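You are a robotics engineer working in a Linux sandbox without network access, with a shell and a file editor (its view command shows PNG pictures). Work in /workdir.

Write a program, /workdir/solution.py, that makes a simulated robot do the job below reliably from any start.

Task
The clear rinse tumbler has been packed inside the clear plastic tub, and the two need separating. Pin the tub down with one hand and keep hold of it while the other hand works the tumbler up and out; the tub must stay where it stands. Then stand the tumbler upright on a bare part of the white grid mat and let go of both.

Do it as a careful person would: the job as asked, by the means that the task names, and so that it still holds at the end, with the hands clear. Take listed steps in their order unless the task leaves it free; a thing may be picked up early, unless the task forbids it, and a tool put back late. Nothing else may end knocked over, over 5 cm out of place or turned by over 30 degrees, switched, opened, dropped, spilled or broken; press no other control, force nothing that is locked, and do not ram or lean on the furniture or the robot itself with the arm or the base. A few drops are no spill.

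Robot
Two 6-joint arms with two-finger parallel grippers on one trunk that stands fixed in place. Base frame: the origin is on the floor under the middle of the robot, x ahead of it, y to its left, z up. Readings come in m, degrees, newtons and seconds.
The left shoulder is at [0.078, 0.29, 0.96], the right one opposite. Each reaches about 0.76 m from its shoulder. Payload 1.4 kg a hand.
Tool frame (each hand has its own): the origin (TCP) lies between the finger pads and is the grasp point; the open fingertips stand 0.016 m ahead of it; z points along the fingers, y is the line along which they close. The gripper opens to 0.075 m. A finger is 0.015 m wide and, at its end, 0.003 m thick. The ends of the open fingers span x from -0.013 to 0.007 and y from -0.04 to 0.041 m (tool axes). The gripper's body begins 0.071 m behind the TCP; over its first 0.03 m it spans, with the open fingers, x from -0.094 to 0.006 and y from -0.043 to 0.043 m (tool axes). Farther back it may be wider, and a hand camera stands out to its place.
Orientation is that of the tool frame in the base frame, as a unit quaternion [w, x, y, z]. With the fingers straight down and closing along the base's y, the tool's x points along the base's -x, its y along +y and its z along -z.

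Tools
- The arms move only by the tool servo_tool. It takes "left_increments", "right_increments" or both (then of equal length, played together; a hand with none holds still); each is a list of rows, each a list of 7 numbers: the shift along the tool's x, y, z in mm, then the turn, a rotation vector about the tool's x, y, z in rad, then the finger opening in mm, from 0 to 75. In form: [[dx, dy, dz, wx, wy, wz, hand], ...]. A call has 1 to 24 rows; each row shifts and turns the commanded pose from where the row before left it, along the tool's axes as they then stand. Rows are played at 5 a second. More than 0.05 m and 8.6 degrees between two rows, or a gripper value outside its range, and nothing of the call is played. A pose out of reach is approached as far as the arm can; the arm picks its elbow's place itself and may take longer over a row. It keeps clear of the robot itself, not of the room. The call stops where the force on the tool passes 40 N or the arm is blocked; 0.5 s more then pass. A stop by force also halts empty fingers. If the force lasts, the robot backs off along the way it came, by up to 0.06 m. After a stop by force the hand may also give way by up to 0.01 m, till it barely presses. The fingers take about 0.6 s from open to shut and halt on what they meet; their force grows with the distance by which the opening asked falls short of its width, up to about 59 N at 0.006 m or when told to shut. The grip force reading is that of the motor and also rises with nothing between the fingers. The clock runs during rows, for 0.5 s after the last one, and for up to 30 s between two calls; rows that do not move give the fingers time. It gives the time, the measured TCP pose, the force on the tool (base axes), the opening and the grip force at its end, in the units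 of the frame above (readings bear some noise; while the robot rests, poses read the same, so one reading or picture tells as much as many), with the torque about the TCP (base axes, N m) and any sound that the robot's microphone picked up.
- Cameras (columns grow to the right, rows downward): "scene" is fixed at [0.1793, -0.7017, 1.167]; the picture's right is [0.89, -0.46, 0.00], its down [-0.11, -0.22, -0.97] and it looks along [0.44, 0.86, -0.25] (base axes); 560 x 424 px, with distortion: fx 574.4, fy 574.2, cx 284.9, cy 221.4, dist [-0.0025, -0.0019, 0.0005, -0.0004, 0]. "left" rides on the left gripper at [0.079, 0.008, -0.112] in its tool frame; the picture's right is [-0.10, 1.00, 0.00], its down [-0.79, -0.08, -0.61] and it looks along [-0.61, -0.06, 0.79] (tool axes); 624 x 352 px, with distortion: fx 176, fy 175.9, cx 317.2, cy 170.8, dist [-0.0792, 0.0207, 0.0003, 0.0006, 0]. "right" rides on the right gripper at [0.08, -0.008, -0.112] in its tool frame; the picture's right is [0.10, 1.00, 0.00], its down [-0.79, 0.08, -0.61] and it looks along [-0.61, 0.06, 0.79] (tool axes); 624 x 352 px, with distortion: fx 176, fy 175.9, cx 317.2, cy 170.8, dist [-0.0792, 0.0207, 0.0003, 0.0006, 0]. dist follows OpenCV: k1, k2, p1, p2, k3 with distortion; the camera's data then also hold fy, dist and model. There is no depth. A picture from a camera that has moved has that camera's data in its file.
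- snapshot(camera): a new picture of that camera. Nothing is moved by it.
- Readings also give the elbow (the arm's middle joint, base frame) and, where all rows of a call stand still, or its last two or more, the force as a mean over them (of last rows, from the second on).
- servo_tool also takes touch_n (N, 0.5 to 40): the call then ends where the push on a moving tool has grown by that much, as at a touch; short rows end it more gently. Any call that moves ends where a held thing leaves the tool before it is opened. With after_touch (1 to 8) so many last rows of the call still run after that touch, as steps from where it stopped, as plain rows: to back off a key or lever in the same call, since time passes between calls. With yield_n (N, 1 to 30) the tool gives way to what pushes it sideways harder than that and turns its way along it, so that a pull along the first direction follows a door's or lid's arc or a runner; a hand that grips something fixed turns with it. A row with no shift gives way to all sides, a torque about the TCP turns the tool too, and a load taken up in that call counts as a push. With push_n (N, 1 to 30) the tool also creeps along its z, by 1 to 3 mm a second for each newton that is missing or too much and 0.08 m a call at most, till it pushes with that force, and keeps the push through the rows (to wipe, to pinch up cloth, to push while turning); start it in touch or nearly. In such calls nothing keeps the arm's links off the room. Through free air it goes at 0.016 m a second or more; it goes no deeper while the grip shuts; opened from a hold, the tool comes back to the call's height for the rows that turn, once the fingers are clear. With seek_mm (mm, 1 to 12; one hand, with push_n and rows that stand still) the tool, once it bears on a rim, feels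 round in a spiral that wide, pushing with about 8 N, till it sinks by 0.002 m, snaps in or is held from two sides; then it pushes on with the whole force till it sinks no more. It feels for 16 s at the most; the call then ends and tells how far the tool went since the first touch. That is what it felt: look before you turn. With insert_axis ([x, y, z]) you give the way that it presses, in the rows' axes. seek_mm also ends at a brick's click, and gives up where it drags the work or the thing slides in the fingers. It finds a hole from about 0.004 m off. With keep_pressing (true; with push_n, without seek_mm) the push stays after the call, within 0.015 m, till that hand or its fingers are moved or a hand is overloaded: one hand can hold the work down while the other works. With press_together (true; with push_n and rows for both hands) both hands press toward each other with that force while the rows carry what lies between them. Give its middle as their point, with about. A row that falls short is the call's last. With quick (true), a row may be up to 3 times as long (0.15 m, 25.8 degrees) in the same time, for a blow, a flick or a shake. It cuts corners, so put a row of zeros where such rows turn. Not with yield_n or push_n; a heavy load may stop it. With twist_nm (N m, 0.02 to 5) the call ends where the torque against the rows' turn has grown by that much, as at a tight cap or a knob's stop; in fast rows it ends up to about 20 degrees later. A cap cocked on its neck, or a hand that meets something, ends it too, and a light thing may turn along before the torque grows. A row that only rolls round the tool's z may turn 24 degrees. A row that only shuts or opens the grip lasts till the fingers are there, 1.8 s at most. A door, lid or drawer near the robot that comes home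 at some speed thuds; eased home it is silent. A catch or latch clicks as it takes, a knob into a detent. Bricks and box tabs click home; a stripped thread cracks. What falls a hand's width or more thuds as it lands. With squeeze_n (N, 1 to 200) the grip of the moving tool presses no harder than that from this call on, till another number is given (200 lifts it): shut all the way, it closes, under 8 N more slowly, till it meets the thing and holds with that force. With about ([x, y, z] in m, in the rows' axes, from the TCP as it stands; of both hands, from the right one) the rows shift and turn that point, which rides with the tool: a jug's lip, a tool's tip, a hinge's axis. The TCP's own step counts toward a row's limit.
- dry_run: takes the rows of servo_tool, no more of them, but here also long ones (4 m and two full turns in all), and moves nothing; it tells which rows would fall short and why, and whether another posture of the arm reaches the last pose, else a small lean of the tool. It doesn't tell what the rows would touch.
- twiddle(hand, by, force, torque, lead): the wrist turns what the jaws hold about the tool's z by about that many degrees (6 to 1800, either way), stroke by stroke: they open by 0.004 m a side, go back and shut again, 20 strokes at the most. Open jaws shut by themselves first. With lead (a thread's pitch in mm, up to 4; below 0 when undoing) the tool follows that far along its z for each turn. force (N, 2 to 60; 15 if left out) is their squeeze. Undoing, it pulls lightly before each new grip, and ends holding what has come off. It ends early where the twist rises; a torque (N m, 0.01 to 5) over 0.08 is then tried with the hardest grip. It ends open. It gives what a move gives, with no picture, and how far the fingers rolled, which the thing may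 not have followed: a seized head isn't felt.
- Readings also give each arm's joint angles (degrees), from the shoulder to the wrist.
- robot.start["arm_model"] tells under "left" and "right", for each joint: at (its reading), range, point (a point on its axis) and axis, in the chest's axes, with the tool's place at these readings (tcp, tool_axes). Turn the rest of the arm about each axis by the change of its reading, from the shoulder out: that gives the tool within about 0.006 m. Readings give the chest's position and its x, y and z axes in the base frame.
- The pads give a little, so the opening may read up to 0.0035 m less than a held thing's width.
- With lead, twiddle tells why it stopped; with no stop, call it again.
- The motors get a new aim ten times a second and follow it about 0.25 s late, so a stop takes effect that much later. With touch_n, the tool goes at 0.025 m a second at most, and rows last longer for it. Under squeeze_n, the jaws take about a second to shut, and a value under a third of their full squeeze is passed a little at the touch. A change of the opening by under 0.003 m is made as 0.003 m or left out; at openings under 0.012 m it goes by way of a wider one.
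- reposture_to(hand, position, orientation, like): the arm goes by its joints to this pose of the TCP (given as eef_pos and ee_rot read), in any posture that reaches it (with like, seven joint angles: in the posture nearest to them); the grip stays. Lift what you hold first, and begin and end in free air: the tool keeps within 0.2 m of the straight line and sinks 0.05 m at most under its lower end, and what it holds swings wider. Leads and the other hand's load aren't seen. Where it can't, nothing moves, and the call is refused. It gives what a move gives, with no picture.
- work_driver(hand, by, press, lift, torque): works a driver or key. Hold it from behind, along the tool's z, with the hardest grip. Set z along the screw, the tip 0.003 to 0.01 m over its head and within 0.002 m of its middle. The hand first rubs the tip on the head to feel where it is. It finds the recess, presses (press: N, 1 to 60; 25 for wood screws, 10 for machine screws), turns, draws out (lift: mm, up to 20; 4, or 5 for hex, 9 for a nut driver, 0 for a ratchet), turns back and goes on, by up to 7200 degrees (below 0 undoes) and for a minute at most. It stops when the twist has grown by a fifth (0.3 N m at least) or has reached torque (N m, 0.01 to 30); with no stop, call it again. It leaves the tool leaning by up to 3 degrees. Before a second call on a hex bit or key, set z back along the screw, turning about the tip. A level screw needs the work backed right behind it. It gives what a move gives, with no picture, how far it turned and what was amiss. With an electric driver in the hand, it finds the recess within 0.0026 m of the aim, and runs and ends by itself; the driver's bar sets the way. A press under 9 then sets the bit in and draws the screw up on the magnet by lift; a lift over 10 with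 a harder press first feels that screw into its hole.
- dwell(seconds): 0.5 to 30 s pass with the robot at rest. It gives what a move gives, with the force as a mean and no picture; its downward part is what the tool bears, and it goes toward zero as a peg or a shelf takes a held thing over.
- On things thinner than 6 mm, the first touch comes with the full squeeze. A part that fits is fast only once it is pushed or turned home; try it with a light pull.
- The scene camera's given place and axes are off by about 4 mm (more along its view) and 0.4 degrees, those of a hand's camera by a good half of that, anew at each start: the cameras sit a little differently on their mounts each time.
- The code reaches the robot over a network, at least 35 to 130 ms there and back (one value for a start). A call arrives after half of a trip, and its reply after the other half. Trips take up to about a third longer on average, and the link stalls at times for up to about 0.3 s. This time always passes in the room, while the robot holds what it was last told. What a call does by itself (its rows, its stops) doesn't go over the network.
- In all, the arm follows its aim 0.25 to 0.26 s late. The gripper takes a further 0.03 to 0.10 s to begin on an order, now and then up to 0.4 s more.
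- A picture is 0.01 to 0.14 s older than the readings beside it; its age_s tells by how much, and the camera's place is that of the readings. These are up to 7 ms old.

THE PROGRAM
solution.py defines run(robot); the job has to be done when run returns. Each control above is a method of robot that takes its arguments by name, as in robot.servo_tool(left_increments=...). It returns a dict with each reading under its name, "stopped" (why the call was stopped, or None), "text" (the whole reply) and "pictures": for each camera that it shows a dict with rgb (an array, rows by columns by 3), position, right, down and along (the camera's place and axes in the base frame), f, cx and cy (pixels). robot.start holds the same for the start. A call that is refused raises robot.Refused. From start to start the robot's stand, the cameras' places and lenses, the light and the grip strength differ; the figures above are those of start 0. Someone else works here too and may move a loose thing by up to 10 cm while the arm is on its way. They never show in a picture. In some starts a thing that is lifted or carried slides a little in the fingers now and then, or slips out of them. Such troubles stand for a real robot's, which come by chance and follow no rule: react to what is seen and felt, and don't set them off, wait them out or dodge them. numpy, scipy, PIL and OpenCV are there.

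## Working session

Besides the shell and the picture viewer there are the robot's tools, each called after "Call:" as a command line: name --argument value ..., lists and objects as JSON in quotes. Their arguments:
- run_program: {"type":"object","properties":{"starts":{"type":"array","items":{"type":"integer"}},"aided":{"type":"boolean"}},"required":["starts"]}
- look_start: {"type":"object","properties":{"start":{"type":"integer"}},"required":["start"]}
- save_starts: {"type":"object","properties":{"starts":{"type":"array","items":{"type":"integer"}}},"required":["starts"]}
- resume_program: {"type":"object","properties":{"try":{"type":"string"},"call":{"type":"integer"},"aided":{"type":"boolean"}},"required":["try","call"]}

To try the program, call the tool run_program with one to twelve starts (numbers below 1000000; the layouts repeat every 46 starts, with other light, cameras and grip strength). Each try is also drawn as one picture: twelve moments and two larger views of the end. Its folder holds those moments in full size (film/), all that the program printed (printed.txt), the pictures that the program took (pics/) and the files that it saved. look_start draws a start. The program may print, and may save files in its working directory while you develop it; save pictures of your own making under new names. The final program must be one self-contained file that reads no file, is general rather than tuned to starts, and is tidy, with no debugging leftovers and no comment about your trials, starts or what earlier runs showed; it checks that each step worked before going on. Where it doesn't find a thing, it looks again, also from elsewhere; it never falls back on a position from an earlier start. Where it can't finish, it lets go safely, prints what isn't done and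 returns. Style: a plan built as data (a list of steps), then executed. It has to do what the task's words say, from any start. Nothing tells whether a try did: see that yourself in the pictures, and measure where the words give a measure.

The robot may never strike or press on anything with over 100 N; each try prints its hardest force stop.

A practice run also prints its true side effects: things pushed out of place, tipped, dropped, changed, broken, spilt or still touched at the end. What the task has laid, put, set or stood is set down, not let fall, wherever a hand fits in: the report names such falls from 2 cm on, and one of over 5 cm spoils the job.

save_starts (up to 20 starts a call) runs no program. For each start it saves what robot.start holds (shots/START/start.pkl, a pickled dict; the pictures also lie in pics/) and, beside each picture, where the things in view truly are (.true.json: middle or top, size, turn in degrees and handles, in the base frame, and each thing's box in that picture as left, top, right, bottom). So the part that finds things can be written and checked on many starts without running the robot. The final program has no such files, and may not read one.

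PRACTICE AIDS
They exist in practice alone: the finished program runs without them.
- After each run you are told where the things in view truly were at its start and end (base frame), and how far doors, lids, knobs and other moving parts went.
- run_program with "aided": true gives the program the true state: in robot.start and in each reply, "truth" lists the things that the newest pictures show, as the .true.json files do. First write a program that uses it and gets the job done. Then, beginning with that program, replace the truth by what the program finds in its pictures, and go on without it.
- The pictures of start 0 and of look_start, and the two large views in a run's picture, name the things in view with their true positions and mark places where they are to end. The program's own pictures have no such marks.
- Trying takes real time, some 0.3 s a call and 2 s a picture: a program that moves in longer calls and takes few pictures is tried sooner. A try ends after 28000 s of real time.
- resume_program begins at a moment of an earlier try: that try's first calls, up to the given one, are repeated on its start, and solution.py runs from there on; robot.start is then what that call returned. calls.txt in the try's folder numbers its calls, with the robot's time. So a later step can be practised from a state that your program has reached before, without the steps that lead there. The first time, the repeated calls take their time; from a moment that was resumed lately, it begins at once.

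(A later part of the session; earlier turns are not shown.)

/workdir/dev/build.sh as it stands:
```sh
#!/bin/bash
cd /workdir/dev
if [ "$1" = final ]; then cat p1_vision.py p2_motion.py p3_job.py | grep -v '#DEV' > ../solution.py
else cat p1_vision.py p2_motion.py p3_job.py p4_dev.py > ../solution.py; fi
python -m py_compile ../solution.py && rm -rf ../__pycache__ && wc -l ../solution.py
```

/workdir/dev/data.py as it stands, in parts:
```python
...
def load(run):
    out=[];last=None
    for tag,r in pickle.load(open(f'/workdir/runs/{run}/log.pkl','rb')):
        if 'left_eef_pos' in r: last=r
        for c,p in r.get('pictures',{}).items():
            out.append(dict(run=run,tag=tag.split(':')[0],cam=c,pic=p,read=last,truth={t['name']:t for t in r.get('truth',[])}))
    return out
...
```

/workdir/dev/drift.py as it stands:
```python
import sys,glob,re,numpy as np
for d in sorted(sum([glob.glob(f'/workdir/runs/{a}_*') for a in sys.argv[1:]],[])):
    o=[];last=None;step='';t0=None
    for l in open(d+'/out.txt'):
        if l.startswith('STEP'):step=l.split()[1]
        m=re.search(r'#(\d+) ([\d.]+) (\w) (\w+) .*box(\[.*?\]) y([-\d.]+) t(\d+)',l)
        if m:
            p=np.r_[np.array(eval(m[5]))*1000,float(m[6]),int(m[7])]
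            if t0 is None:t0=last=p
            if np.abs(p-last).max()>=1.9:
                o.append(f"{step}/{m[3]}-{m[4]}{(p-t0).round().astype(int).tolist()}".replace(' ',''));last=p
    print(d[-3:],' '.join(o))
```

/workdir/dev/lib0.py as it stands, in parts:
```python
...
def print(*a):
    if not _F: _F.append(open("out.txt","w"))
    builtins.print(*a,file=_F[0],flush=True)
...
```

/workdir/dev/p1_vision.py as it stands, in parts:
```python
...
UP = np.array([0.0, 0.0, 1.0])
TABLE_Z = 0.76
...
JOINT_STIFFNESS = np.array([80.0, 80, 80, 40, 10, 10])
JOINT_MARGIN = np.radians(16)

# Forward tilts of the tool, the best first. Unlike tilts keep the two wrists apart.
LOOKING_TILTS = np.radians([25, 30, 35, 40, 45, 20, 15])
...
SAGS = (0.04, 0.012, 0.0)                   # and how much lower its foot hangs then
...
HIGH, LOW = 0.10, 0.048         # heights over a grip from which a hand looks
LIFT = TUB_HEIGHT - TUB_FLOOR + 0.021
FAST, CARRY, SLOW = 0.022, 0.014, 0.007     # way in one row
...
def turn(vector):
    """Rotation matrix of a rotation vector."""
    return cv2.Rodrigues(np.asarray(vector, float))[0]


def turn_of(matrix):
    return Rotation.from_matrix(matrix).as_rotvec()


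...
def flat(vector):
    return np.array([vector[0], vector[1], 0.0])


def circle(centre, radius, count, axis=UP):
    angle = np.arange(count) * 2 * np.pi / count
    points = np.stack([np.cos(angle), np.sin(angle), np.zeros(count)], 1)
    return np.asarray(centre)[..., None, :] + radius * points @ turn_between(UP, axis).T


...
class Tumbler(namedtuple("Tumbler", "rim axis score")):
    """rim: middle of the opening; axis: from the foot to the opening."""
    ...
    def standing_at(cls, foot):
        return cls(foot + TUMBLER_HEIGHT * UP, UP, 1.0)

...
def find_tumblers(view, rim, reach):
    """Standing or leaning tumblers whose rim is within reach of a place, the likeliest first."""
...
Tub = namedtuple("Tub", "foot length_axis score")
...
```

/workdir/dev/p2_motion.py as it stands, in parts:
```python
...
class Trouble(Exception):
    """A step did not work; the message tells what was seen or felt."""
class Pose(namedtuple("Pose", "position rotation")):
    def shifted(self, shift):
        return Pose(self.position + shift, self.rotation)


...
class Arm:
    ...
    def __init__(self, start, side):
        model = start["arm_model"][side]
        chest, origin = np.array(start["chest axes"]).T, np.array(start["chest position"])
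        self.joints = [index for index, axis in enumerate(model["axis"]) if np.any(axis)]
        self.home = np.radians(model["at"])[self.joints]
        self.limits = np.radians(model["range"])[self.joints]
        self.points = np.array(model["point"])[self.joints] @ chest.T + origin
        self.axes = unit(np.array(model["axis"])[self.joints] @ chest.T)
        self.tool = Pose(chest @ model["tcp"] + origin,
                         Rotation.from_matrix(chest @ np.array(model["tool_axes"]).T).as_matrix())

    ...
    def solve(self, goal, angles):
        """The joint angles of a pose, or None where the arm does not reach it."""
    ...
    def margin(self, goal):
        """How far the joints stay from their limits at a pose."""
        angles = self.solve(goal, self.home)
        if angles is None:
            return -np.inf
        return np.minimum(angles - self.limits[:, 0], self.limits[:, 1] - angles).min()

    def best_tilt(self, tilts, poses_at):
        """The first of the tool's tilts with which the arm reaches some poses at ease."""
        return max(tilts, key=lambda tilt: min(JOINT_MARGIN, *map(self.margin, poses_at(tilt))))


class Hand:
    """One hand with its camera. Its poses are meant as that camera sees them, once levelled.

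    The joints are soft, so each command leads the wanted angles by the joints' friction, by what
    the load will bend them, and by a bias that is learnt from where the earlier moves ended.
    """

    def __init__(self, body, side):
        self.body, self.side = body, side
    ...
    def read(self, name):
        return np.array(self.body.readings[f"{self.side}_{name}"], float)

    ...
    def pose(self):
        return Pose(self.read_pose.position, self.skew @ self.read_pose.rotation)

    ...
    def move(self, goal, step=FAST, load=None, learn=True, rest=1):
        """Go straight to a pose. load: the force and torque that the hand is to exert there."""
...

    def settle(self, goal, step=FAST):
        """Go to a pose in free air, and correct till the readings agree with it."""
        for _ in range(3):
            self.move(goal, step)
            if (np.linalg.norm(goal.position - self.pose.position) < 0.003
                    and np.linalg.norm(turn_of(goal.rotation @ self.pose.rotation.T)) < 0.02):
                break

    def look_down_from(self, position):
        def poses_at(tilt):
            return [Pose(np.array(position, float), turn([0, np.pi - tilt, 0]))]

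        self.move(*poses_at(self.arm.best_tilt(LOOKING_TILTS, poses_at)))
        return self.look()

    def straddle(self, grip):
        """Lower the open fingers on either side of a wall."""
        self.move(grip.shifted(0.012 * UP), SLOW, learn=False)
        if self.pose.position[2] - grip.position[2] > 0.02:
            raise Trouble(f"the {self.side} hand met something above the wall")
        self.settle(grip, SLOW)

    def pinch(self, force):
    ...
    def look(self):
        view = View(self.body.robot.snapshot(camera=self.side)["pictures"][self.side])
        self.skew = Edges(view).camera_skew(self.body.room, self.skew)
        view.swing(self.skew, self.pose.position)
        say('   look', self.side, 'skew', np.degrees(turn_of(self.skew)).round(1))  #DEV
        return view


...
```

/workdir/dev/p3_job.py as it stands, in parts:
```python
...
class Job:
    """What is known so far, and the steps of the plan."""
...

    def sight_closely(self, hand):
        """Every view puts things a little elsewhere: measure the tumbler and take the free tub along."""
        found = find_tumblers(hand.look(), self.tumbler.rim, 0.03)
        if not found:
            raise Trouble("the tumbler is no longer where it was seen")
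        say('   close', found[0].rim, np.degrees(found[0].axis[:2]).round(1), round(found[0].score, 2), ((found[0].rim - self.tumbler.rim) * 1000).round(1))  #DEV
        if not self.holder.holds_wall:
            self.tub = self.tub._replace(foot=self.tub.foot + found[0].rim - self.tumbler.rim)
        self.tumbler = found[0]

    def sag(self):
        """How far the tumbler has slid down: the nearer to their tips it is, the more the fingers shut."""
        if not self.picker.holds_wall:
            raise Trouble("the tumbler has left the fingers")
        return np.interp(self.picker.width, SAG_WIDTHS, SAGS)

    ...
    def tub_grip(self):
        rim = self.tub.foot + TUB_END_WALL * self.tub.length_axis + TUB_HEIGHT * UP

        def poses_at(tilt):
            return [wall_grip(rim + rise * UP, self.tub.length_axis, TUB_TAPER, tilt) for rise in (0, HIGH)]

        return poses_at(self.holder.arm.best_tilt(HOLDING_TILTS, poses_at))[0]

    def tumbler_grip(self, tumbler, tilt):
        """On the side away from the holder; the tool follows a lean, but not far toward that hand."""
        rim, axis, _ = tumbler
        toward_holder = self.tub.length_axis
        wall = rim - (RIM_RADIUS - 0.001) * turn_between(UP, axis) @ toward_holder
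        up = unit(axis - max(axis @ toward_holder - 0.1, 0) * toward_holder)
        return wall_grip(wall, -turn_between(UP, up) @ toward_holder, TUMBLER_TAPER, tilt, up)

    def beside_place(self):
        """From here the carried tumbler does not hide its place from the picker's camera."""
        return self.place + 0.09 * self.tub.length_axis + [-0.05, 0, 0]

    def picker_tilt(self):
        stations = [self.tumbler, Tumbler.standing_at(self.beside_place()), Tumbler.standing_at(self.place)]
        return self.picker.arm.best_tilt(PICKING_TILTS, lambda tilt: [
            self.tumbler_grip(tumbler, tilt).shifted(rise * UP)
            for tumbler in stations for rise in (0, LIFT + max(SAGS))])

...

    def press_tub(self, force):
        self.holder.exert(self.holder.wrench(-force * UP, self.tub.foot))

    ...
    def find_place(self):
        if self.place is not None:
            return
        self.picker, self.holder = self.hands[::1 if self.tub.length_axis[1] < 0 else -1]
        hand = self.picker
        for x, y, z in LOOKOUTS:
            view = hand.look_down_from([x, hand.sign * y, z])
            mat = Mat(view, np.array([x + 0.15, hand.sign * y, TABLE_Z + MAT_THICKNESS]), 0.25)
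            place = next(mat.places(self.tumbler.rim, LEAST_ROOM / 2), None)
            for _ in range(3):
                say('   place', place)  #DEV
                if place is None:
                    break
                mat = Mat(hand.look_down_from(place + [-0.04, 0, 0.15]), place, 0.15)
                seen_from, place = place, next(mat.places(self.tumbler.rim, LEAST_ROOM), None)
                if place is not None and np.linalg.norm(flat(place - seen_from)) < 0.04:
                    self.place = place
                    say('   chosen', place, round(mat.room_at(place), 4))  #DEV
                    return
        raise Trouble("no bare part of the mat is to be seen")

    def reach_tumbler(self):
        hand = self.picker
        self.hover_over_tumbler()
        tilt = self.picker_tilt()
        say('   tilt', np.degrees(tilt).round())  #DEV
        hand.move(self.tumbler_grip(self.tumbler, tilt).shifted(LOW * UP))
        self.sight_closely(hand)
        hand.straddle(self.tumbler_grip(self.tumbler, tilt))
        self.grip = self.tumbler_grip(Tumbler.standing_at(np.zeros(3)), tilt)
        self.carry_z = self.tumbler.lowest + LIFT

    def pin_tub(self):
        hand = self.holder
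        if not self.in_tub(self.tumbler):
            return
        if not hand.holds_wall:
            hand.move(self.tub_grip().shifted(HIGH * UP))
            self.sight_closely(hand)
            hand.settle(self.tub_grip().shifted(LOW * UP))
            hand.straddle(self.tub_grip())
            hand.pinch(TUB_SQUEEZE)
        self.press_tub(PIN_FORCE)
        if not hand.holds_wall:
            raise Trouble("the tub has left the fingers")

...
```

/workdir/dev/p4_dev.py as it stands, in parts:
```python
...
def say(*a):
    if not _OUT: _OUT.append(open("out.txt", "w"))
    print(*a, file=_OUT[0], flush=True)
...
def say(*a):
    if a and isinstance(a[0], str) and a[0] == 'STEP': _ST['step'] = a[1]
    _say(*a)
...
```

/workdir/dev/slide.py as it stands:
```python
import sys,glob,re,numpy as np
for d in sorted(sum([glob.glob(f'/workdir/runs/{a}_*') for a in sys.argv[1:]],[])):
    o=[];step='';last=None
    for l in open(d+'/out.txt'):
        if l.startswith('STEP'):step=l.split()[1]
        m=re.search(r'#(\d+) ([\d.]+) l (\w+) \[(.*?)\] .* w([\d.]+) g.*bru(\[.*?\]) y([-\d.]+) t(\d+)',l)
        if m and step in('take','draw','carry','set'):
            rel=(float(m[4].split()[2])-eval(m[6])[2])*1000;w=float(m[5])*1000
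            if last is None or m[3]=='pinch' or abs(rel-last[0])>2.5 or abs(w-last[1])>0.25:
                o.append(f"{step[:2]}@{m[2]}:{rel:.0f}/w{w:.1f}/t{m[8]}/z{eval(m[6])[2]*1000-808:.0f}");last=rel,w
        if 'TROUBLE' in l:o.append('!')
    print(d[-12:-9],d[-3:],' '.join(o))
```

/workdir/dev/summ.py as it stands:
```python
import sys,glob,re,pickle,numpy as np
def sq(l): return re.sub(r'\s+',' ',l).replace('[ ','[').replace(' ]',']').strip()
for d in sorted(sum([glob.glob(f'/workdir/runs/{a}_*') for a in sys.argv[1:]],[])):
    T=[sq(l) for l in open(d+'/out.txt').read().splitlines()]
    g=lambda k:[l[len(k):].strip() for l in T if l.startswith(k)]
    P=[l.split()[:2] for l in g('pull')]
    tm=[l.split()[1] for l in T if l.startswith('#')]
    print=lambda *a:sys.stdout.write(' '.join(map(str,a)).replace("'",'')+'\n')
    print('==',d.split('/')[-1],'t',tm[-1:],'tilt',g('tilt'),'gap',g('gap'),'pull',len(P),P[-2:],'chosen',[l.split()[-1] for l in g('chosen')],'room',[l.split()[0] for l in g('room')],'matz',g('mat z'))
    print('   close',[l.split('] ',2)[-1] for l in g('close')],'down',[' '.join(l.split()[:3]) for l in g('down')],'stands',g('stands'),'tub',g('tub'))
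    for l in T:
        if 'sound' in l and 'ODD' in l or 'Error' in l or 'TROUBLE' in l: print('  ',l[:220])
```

```bash
cd /workdir/dev; python - <<'EOF'
p='p2_motion.py'; s=open(p).read()
a=s.index("    def best_tilt"); b=s.index("class Hand:")
s=s[:a].rstrip()+"\n\n\n"+s[b:]
s=s.replace('''        self.limits = np.radians(model["range"])[self.joints]
''','''        self.limits = np.radians(model["range"])[self.joints]
        self.limits[ELBOW, 0] = LEAST_ELBOW_BEND
''')
s=s.replace('''    def look_down_from(self, position):''','''    def best_tilt(self, tilts, poses_at):
        """The first of the tool's tilts with which the arm reaches some poses at ease."""
        def ease(tilt):
            margins = [self.arm.margin(Pose(position, self.skew.T @ rotation))
                       for position, rotation in poses_at(tilt)]
            return min(JOINT_MARGIN, *margins)

        return max(tilts, key=ease)

    def look_down_from(self, position):''')
s=s.replace("self.arm.best_tilt","self.best_tilt")
s=s.replace('''        self.move(grip.shifted(0.012 * UP), SLOW, learn=False)
        if self.pose.position[2] - grip.position[2] > 0.02:
            raise Trouble(f"the {self.side} hand met something above the wall")
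        self.settle(grip, SLOW)
''','''        for rise in (0.012, 0):
            self.move(grip.shifted(rise * UP), SLOW, learn=False)
            if self.pose.position[2] - grip.position[2] > rise + 0.008:
                raise Trouble(f"the {self.side} hand met something above the wall")
        if not self.is_at(grip):
            self.settle(grip, SLOW)
''')
s=s.replace('''    def settle(self, goal, step=FAST):''','''    def is_at(self, goal):
        return (np.linalg.norm(goal.position - self.pose.position) < 0.003
                and np.linalg.norm(turn_of(goal.rotation @ self.pose.rotation.T)) < 0.02)

    def settle(self, goal, step=FAST):''')
s=s.replace('''            if (np.linalg.norm(goal.position - self.pose.position) < 0.003
                    and np.linalg.norm(turn_of(goal.rotation @ self.pose.rotation.T)) < 0.02):
                break''','''            if self.is_at(goal):
                break''')
open(p,'w').write(s)
p='p1_vision.py'; s=open(p).read()
s=s.replace("JOINT_MARGIN = np.radians(16)\n","JOINT_MARGIN = np.radians(16)\nELBOW, LEAST_ELBOW_BEND = 2, np.radians(38)     # a straighter arm is not where it reads\n")
open(p,'w').write(s)
p='p3_job.py'; s=open(p).read()
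s=s.replace(".arm.best_tilt",".best_tilt").replace("place + [-0.04, 0, 0.15]","place + [-0.065, 0, 0.15]")
open(p,'w').write(s)
EOF
./build.sh; cat > t29.py <<'EOF'
import sys;sys.path.insert(0,'/workdir');import pickle,numpy as np,solution as S
st=pickle.load(open('/workdir/runs/027_start138/log.pkl','rb'))[0][1]
class R: start=st
j=S.Job(R)
def el(h,p):
    q=h.arm.solve(S.Pose(p.position,h.skew.T@p.rotation),h.arm.home);return None if q is None else (round(np.degrees(q[2])),round(np.degrees(q[3])))
for tx,ty in((.395,-.03),(.445,-.03),(.495,-.03),(.445,.02),(.445,-.08)):
  for sk in(-5,0,5):
    for h in j.hands:h.skew=S.turn([0,np.radians(sk),0])
    o=-sk*0.002
    j.tub=S.Tub(np.array([tx+o,ty,.76+sk*.001]),np.array([0,-1.,0]),1);j.tumbler=S.Tumbler.standing_at(j.tub.foot+[0,.025,.005]);j.place=j.tub.foot+[.122,.198,.002]
    t=j.picker_tilt();g=j.tub_grip();P=lambda t:[S.Pose(j.place+[-.065,0,.15],S.turn([0,np.pi-t,0]))];lt=j.picker.best_tilt(S.LOOKING_TILTS,P)
    print(tx,ty,sk,'pick',np.degrees(t).round(),[el(j.picker,j.tumbler_grip(S.Tumbler.standing_at(f),t).shifted(r*S.UP)) for f,r in((j.tumbler.foot,0),(j.tumbler.foot,.1),(j.place,.077))],'hold',np.degrees(np.arcsin(g.rotation[0,2])).round(),el(j.holder,g),el(j.holder,g.shifted(.1*S.UP)),'look',np.degrees(lt).round(),el(j.picker,P(lt)[0]))
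EOF
python t29.py; rm -rf ../__pycache__
```

```text
1119 ../solution.py
0.395 -0.03 -5 pick 32.0 [(102, 26), (88, 47), (83, 40)] hold 7.0 (93, 44) (80, 63) look 25.0 (89, 46)
0.395 -0.03 0 pick 32.0 [(109, 20), (95, 41), (93, 31)] hold 7.0 (101, 37) (89, 57) look 25.0 (97, 39)
0.395 -0.03 5 pick 32.0 [(115, 14), (101, 36), (102, 23)] hold 7.0 (109, 30) (96, 51) look 25.0 (105, 32)
0.445 -0.03 -5 pick 36.0 [(95, 24), (80, 44), (71, 40)] hold 7.0 (75, 52) (61, 71) look 25.0 (71, 52)
0.445 -0.03 0 pick 32.0 [(98, 22), (84, 43), (76, 37)] hold 7.0 (86, 43) (73, 63) look 25.0 (82, 43)
0.445 -0.03 5 pick 32.0 [(105, 16), (91, 37), (87, 28)] hold 7.0 (95, 36) (82, 56) look 25.0 (92, 35)
0.495 -0.03 -5 pick 44.0 [(91, 16), (77, 36), (64, 32)] hold 20.0 (76, 40) (62, 59) look 30.0 (59, 52)
0.495 -0.03 0 pick 40.0 [(95, 14), (81, 34), (70, 29)] hold 10.0 (72, 47) (56, 67) look 25.0 (63, 51)
0.495 -0.03 5 pick 32.0 [(94, 19), (79, 39), (69, 34)] hold 7.0 (79, 43) (64, 62) look 25.0 (76, 41)
0.445 0.02 -5 pick 32.0 [(100, 25), (85, 45), (66, 46)] hold 10.0 (70, 51) (55, 71) look 25.0 (76, 50)
0.445 0.02 0 pick 32.0 [(107, 18), (93, 39), (79, 36)] hold 7.0 (77, 47) (62, 67) look 25.0 (87, 41)
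0.445 0.02 5 pick 32.0 [(115, 11), (101, 32), (90, 27)] hold 7.0 (87, 39) (73, 59) look 25.0 (97, 33)
0.445 -0.08 -5 pick 36.0 [(83, 30), (67, 50), (66, 42)] hold 7.0 (82, 49) (69, 68) look 25.0 (63, 56)
0.445 -0.08 0 pick 32.0 [(87, 29), (71, 49), (71, 39)] hold 7.0 (92, 41) (79, 60) look 25.0 (75, 47)
0.445 -0.08 5 pick 32.0 [(94, 22), (79, 42), (83, 30)] hold 7.0 (101, 33) (89, 53) look 25.0 (86, 39)
```

```bash
cd /workdir/dev; python - <<'EOF'
p='p3_job.py'; s=open(p).read()
a=s.index("    def sight_closely"); b=s.index("    def sag(self)")
s=s[:a]+s[b:]
s=s.replace('''    def press_tub(self''','''    def close_in(self, hand, grip, rise):
        """Hold a hand over its grip and look, till two views agree. The free tub goes with the tumbler."""
        for _ in range(4):
            hand.move(grip().shifted(rise * UP))
            found = find_tumblers(hand.look(), self.tumbler.rim, 0.03)
            if not found:
                break
            shift, self.tumbler = found[0].rim - self.tumbler.rim, found[0]
            say('   close', found[0].rim, np.degrees(found[0].axis[:2]).round(1), round(found[0].score, 2), (shift * 1000).round(1))  #DEV
            if not self.holder.holds_wall:
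                self.tub = self.tub._replace(foot=self.tub.foot + shift)
            if np.linalg.norm(shift) < 0.005:
                return
        raise Trouble("the tumbler is no longer where it was seen")

    def press_tub(self''')
s=s.replace('''        hand.move(self.tumbler_grip(self.tumbler, tilt).shifted(LOW * UP))
        self.sight_closely(hand)
''','''        self.close_in(hand, lambda: self.tumbler_grip(self.tumbler, tilt), LOW)
''')
s=s.replace('''            hand.move(self.tub_grip().shifted(HIGH * UP))
            self.sight_closely(hand)
''','''            self.close_in(hand, self.tub_grip, HIGH)
''')
s=s.replace('''            self.tumbler_grip(tumbler, tilt).shifted(rise * UP)
            for tumbler in stations for rise in (0, LIFT + max(SAGS))])''','''            self.tumbler_grip(tumbler, tilt).shifted(rise * UP) for tumbler in stations for rise in (0, HIGH)])''')
s=s.replace('''                if place is not None and np.linalg.norm(flat(place - seen_from)) < 0.04:''','''                if place is not None and np.linalg.norm(flat(place - seen_from)) < 0.04 and on_table(place):''')
s=s.replace("0.09 * self.tub.length_axis + [-0.05, 0, 0]","0.08 * self.tub.length_axis + [-0.06, 0, 0]")
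open(p,'w').write(s)
p='p1_vision.py'; s=open(p).read()
s=s.replace('''def circle(''','''def on_table(point):
    return abs(point[2] - TABLE_Z) < 0.025


def circle(''')
open(p,'w').write(s)
EOF
./build.sh; cd ..; python - <<'EOF'
import glob,json,re
o={}
for f in glob.glob('shots/*/pics/*scene*.true.json')+glob.glob('shots/*/*scene*.true.json'):
    t=json.load(open(f));t=t if isinstance(t,list) else t.get('things',t)
    c=[x['centre'] for x in t if x['name']=='box for scraps']
    if c:o.setdefault((round(c[0][0],2),round(c[0][1],2)),[]).append(int(f.split('/')[1]))
for k,v in o.items():print(k,sorted(set(v)))
EOF
```

```text
1125 ../solution.py
(0.45, -0.08) [3, 8, 13, 18, 23, 27, 30, 32, 34]
(0.45, -0.03) [4, 9, 14, 19, 24, 28, 31, 33, 35, 36, 37, 38, 39, 40, 41, 42, 43, 44, 45]
(0.49, -0.03) [0, 5, 10, 15, 20]
(0.45, 0.02) [2, 7, 12, 17, 22, 26, 29]
(0.4, -0.03) [1, 6, 11, 16, 21, 25]
```

Call:
run_program --starts '[138,143,148,140,141]' --aided true

```text
start 138: the program ran to its end; ended at 107 s after 62 calls; force stops 0; side effects: none; picture: runs/031_start138/film.png
truly, at the start (base frame, m): box for scraps middle [0.495, -0.03, 0.79], turned 90.0 degrees; brush glass middle [0.495, -0.005, 0.811], turned 90.0 degrees; grid mat middle [0.704, 0.049, 0.761], turned 90.0 degrees; lid middle [0.42, -0.27, 0.773], turned 90.0 degrees
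truly, at the end (base frame, m): box for scraps middle [0.495, -0.032, 0.79], turned 91.0 degrees; brush glass middle [0.626, 0.169, 0.808], turned 93.0 degrees; grid mat middle [0.704, 0.049, 0.761], turned 90.0 degrees; lid of the pale pink ink cube middle [0.653, 0.26, 0.778], turned 102.0 degrees; pale pink ink cube middle [0.653, 0.26, 0.772], turned 102.0 degrees; sealed pack of lily dies middle [0.663, 0.296, 0.762], turned 86.0 degrees; lid middle [0.42, -0.27, 0.773], turned 90.0 degrees; oblong acrylic block middle [0.738, 0.152, 0.767], turned 82.0 degrees; solid lily stamp middle [0.705, 0.328, 0.763], turned 22.0 degrees; lily shading stamp middle [0.772, 0.32, 0.775], turned -66.0 degrees; lid of the blush ink cube middle [0.696, -0.207, 0.776], turned 60.0 degrees; square acrylic block middle [0.771, 0.32, 0.768], turned 114.0 degrees; blush ink cube middle [0.696, -0.207, 0.77], turned 60.0 degrees; long border stamp middle [0.812, 0.206, 0.765], turned 62.0 degrees; bud cluster stamp middle [0.832, 0.193, 0.764], turned 62.0 degrees; short border stamp middle [0.83, 0.162, 0.764], turned 152.0 degrees
truly, parts that move: lid of the clear case of red inks turns from 0 (shut) to 150 (open) degrees: -0 at the start, -0 to -0 on the way, -0 at the end
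The tumbler stands on the mat and the tub is where it stood.

start 143: the program ran to its end; ended at 104 s after 60 calls; force stops 0; side effects: none; picture: runs/031_start143/film.png
truly, at the start (base frame, m): box for scraps middle [0.495, -0.03, 0.79], turned 90.0 degrees; brush glass middle [0.495, -0.005, 0.811], turned 90.0 degrees; grid mat middle [0.704, 0.05, 0.761], turned 90.0 degrees; lid middle [0.42, -0.27, 0.773], turned 90.0 degrees; lid of the pale pink ink cube middle [0.653, 0.26, 0.778], turned 102.0 degrees; pale pink ink cube middle [0.653, 0.26, 0.772], turned 102.0 degrees
truly, at the end (base frame, m): box for scraps middle [0.496, -0.03, 0.79], turned 93.0 degrees; brush glass middle [0.622, 0.163, 0.808], turned 90.0 degrees; grid mat middle [0.704, 0.05, 0.761], turned 90.0 degrees; lid of the pale pink ink cube middle [0.653, 0.26, 0.778], turned 102.0 degrees; pale pink ink cube middle [0.653, 0.26, 0.772], turned 102.0 degrees; sealed pack of lily dies middle [0.663, 0.297, 0.762], turned 86.0 degrees; lid middle [0.42, -0.27, 0.773], turned 90.0 degrees; oblong acrylic block middle [0.738, 0.152, 0.767], turned 83.0 degrees; solid lily stamp middle [0.705, 0.328, 0.763], turned 22.0 degrees; lid of the blush ink cube middle [0.696, -0.206, 0.776], turned 60.0 degrees; blush ink cube middle [0.696, -0.206, 0.77], turned 60.0 degrees; lily shading stamp middle [0.771, 0.32, 0.775], turned -66.0 degrees; square acrylic block middle [0.771, 0.32, 0.768], turned 114.0 degrees; long border stamp middle [0.812, 0.206, 0.765], turned 62.0 degrees; bud cluster stamp middle [0.832, 0.193, 0.764], turned 62.0 degrees; short border stamp middle [0.83, 0.162, 0.764], turned 152.0 degrees
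truly, parts that move: lid of the clear case of red inks turns from 0 (shut) to 150 (open) degrees: -0 at the start, -0 to -0 on the way, -0 at the end; clear door of the stamping platform turns from 0 (shut) to 170 (open) degrees: -0.3 at the start, -0.3 to -0.3 on the way, -0.3 at the end
The tumbler stands on the mat and the tub is where it stood.

start 148: the program ran to its end; ended at 104 s after 61 calls; force stops 0; side effects: none; picture: runs/031_start148/film.png
truly, at the start (base frame, m): box for scraps middle [0.495, -0.03, 0.79], turned 90.0 degrees; brush glass middle [0.495, -0.005, 0.811], turned 90.0 degrees; grid mat middle [0.704, 0.05, 0.761], turned 90.0 degrees; lid middle [0.42, -0.27, 0.773], turned 90.0 degrees; lid of the pale pink ink cube middle [0.653, 0.26, 0.778], turned 102.0 degrees; pale pink ink cube middle [0.653, 0.26, 0.772], turned 102.0 degrees
truly, at the end (base frame, m): box for scraps middle [0.496, -0.025, 0.79], turned 92.0 degrees; brush glass middle [0.626, 0.168, 0.808], turned 87.0 degrees; grid mat middle [0.704, 0.05, 0.761], turned 90.0 degrees; lid of the pale pink ink cube middle [0.653, 0.26, 0.778], turned 102.0 degrees; pale pink ink cube middle [0.653, 0.26, 0.772], turned 102.0 degrees; sealed pack of lily dies middle [0.663, 0.297, 0.762], turned 86.0 degrees; lid middle [0.42, -0.27, 0.773], turned 90.0 degrees; oblong acrylic block middle [0.738, 0.152, 0.767], turned 83.0 degrees; solid lily stamp middle [0.705, 0.328, 0.763], turned 22.0 degrees; lid of the blush ink cube middle [0.696, -0.206, 0.776], turned 60.0 degrees; blush ink cube middle [0.696, -0.206, 0.77], turned 60.0 degrees; lily shading stamp middle [0.771, 0.32, 0.775], turned -66.0 degrees; square acrylic block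 middle [0.771, 0.32, 0.768], turned 114.0 degrees; long border stamp middle [0.812, 0.206, 0.765], turned 62.0 degrees; bud cluster stamp middle [0.832, 0.193, 0.764], turned 62.0 degrees; short border stamp middle [0.83, 0.162, 0.764], turned 152.0 degrees
truly, parts that move: lid of the clear case of red inks turns from 0 (shut) to 150 (open) degrees: -0 at the start, -0 to -0 on the way, -0 at the end; clear door of the stamping platform turns from 0 (shut) to 170 (open) degrees: -0.3 at the start, -0.3 to -0.3 on the way, -0.3 at the end
The tumbler stands on the mat and the tub is where it stood.

start 140: the program ran to its end; ended at 110 s after 61 calls; force stops 0; side effects: none; picture: runs/031_start140/film.png
truly, at the start (base frame, m): box for scraps middle [0.445, 0.02, 0.79], turned 90.0 degrees; brush glass middle [0.445, 0.045, 0.811], turned 90.0 degrees; grid mat middle [0.654, 0.099, 0.761], turned 90.0 degrees; lid middle [0.37, -0.22, 0.773], turned 90.0 degrees; lid of the pale pink ink cube middle [0.603, 0.31, 0.778], turned 102.0 degrees; pale pink ink cube middle [0.603, 0.31, 0.772], turned 102.0 degrees; sealed pack of lily dies middle [0.613, 0.346, 0.762], turned 86.0 degrees
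truly, at the end (base frame, m): box for scraps middle [0.452, 0.016, 0.79], turned 88.0 degrees; brush glass middle [0.569, 0.216, 0.808], turned 73.0 degrees; grid mat middle [0.654, 0.099, 0.761], turned 90.0 degrees; lid of the pale pink ink cube middle [0.603, 0.31, 0.778], turned 102.0 degrees; pale pink ink cube middle [0.603, 0.31, 0.772], turned 102.0 degrees; sealed pack of lily dies middle [0.613, 0.346, 0.762], turned 86.0 degrees; lid middle [0.37, -0.22, 0.773], turned 90.0 degrees; oblong acrylic block middle [0.688, 0.202, 0.767], turned 82.0 degrees; solid lily stamp middle [0.655, 0.378, 0.763], turned 22.0 degrees; lid of the blush ink cube middle [0.646, -0.157, 0.776], turned 60.0 degrees; lily shading stamp middle [0.722, 0.37, 0.775], turned -66.0 degrees; blush ink cube middle [0.646, -0.157, 0.77], turned 60.0 degrees; square acrylic block middle [0.721, 0.37, 0.768], turned 114.0 degrees; long border stamp middle [0.762, 0.256, 0.765], turned 62.0 degrees; bud cluster stamp middle [0.782, 0.243, 0.764], turned 62.0 degrees; short border stamp middle [0.78, 0.212, 0.764], turned 152.0 degrees
truly, parts that move: lid of the clear case of red inks turns from 0 (shut) to 150 (open) degrees: -0 at the start, -0 to -0 on the way, -0 at the end; clear door of the stamping platform turns from 0 (shut) to 170 (open) degrees: -0.3 at the start, -0.3 to -0.3 on the way, -0.3 at the end
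The tumbler stands on the mat and the tub is where it stood.

start 141: the program ran to its end; ended at 98 s after 58 calls; force stops 0; side effects: none; picture: runs/031_start141/film.png
truly, at the start (base frame, m): box for scraps middle [0.445, -0.08, 0.79], turned 90.0 degrees; brush glass middle [0.445, -0.055, 0.811], turned 90.0 degrees; grid mat middle [0.654, -0.001, 0.761], turned 90.0 degrees; lid middle [0.37, -0.32, 0.773], turned 90.0 degrees; lid of the pale pink ink cube middle [0.603, 0.21, 0.778], turned 102.0 degrees; lid of the blush ink cube middle [0.646, -0.257, 0.776], turned 60.0 degrees; pale pink ink cube middle [0.603, 0.21, 0.772], turned 102.0 degrees; blush ink cube middle [0.646, -0.257, 0.77], turned 60.0 degrees
truly, at the end (base frame, m): box for scraps middle [0.446, -0.074, 0.79], turned 91.0 degrees; brush glass middle [0.558, 0.12, 0.808], turned 81.0 degrees; grid mat middle [0.654, -0.001, 0.761], turned 90.0 degrees; lid of the pale pink ink cube middle [0.603, 0.21, 0.778], turned 102.0 degrees; pale pink ink cube middle [0.603, 0.21, 0.772], turned 102.0 degrees; sealed pack of lily dies middle [0.613, 0.246, 0.762], turned 86.0 degrees; lid middle [0.37, -0.32, 0.773], turned 90.0 degrees; oblong acrylic block middle [0.688, 0.102, 0.767], turned 82.0 degrees; solid lily stamp middle [0.655, 0.278, 0.763], turned 22.0 degrees; lid of the blush ink cube middle [0.646, -0.257, 0.776], turned 60.0 degrees; blush ink cube middle [0.646, -0.257, 0.77], turned 60.0 degrees; lily shading stamp middle [0.722, 0.27, 0.775], turned -66.0 degrees; square acrylic block middle [0.721, 0.27, 0.768], turned 114.0 degrees; long border stamp middle [0.762, 0.156, 0.765], turned 62.0 degrees; sheet of card with two stamped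 lilies middle [0.686, -0.055, 0.762], its own corners [[0.824, -0.165, 0.762], [0.827, 0.051, 0.762], [0.548, 0.055, 0.762], [0.544, -0.16, 0.762]], 100% lying open; bud cluster stamp middle [0.782, 0.143, 0.764], turned 62.0 degrees
truly, parts that move: lid of the clear case of red inks turns from 0 (shut) to 150 (open) degrees: -0 at the start, -0 to -0 on the way, -0 at the end; clear door of the stamping platform turns from 0 (shut) to 170 (open) degrees: -0.3 at the start, -0.3 to -0.3 on the way, -0.3 at the end
The tumbler stands on the mat and the tub is where it stood.
```

```bash
cd /workdir; cp dev/p[1-4]*.py dev/bak/; python dev/summ.py 031 | cut -c1-330; python dev/slide.py 031; python dev/drift.py 031 | cut -c1-400
```

```text
== 031_start138 t [107.1] tilt [44.0] gap [48] pull 14 [[6.0, 21.5], [6.0, 25.7]] chosen [0.057] room [0.0497] matz [0.7526 0.7558]
   close [0.79 [-0.2 -1.4 0.8], 0.84 [-12.5 -4.1 14.8], 0.8 [1.1 -2.5 0.4]] down [3 1.7 0.5, 8 3.9 5.5, 13 4.9 10.4] stands [[3.5 -5.3 -4.8] 0.0] tub [[-4.5 -3.5 0.] 0.68]
== 031_start140 t [109.8] tilt [32.0] gap [63] pull 14 [[6.0, 19.5], [6.0, 28.4]] chosen [0.0585] room [0.051] matz [0.7708 0.7686]
   close [0.93 [-0.6 -0.2 -3.4], 0.81 [1.6 8.7 -12.3], 0.82 [1.1 0.2 0.]] down [3 3.6 2.9, 8 4.3 7.5, 13 7.8 12.1] stands [[-0.5 -3.5 2.4] 2.8] tub [[4. -6. 0.] 0.67]
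== 031_start141 t [97.8] tilt [32.0] gap [39] pull 11 [[6.0, 21.2], [6.0, 26.0]] chosen [0.06] room [0.0542] matz [0.7674 0.7635]
   close [0.98 [-1. -0.7 -0.7], 0.83 [4.3 11.7 -5.1], 0.83 [0.3 1.1 0.8]] down [3 0.4 0.3, 8 0.1 1.0, 13 3.4 5.7, 18 4.7 10.2] stands [[-1.9 -0.7 1.5] 3.1] tub [[-2. 4. 0.] 0.72]
== 031_start143 t [104.1] tilt [36.0] gap [63] pull 13 [[5.0, 16.5], [5.0, 25.0]] chosen [0.0585] room [0.057] matz [0.7765 0.7688]
   close [0.94 [-0.9 -0.9 -0.9], 0.91 [8.3 11.8 -10.7], 0.91 [0.4 0.7 -0.3]] down [3 0.9 -0.7, 8 3.0 3.9, 13 5.2 8.6] stands [[-3.3 -2.1 8.4] 0.0] tub [[1.5 -1. 0.] 0.77]
== 031_start148 t [104.0] tilt [36.0] gap [72] pull 13 [[6.0, 15.8], [6.0, 26.4]] chosen [0.0593] room [0.0511] matz [0.7763 0.7703]
   close [0.97 [0.5 1.9 -0.6], 0.89 [4.1 3.2 -18.1], 0.91 [-0.1 0.4 -0.4]] down [3 1.2 2.4, 8 3.0 6.6, 13 4.9 10.9] stands [[7.9 1.9 2.9] 3.1] tub [[2. 3.5 0.] 0.76]
031 138 ta@35.1:19/w7.4/t3/z6 dr@43.8:22/w7.0/t2/z10 ca@82.4:20/w5.9/t5/z85
031 140 ta@32.6:38/w5.3/t5/z6 dr@35.9:40/w5.0/t6/z7
031 141 ta@31.5:28/w6.5/t4/z5 dr@34.7:30/w6.1/t4/z7
031 143 ta@32.9:41/w6.1/t2/z5 dr@36.2:44/w5.9/t1/z7
031 148 ta@33.1:44/w5.9/t3/z5 dr@36.3:46/w5.6/t2/z7
138 pin/r-pinch[0,-2,0,0,0]
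140 pin/r-pinch[6,-3,0,-4,0] take/l-pinch[9,-1,0,-6,0] draw/l-move[8,-2,0,-4,0] draw/l-move[7,-3,1,-2,0] let/l-open[7,-5,0,-2,0]
141 pin/r-pinch[0,4,0,0,0] take/l-pinch[2,5,0,-2,0] draw/l-move[1,4,0,0,0] let/r-open[1,6,0,1,0]
143 pin/r-pinch[-1,0,0,2,0] let/l-open[1,0,0,3,0]
148 pin/r-pinch[0,3,0,1,0] let/l-open[1,5,0,2,0]
```

```bash
cd /workdir; ls; ls dev; cat dev/build.sh dev/mkexp.sh dev/out.sh; wc dev/p*.py
```

```text
dev
pics
runs
shots
solution.py
start0
view
bak
build.sh
c007.pkl
cmat.pkl
ctub.pkl
data.py
drift.py
e1.py
e2.py
e3.py
e4.py
e5.py
e6.py
e7.py
e8.py
e9.py
geo.py
kin.py
lib0.py
mkexp.sh
mont.py
out.sh
p1_vision.py
p2_motion.py
p3_job.py
p4_dev.py
slide.py
summ.py
t1.py
t10.py
t11.py
t12.py
t13.py
t14.py
t15.py
t16.py
t17.py
t18.py
t19.py
t2.py
t20.py
t21.py
t22.py
t23.py
t24.py
t25.py
t26.py
t27.py
t28.py
t29.py
t3.py
t30.py
t31.py
t32.py
t33.py
t4.py
t5.py
t6.py
t7.py
t8.py
t9.py
vis.py
#!/bin/bash
cd /workdir/dev
if [ "$1" = final ]; then cat p1_vision.py p2_motion.py p3_job.py | grep -v '#DEV' > ../solution.py
else cat p1_vision.py p2_motion.py p3_job.py p4_dev.py > ../solution.py; fi
python -m py_compile ../solution.py && rm -rf ../__pycache__ && wc -l ../solution.py
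#!/bin/bash
# solution = library + experiment + dev wrapper
cd /workdir/dev; cat p1_vision.py p2_motion.py p3_job.py $1 p4_dev.py > ../solution.py
#!/bin/bash
sed 's/array//g; s/np.float64//g; s/  */ /g' /workdir/runs/$1/out.txt
  493  2722 22551 dev/p1_vision.py
  240  1126 10728 dev/p2_motion.py
  341  1512 15207 dev/p3_job.py
   51   291  2491 dev/p4_dev.py
 1125  5651 50977 total
```

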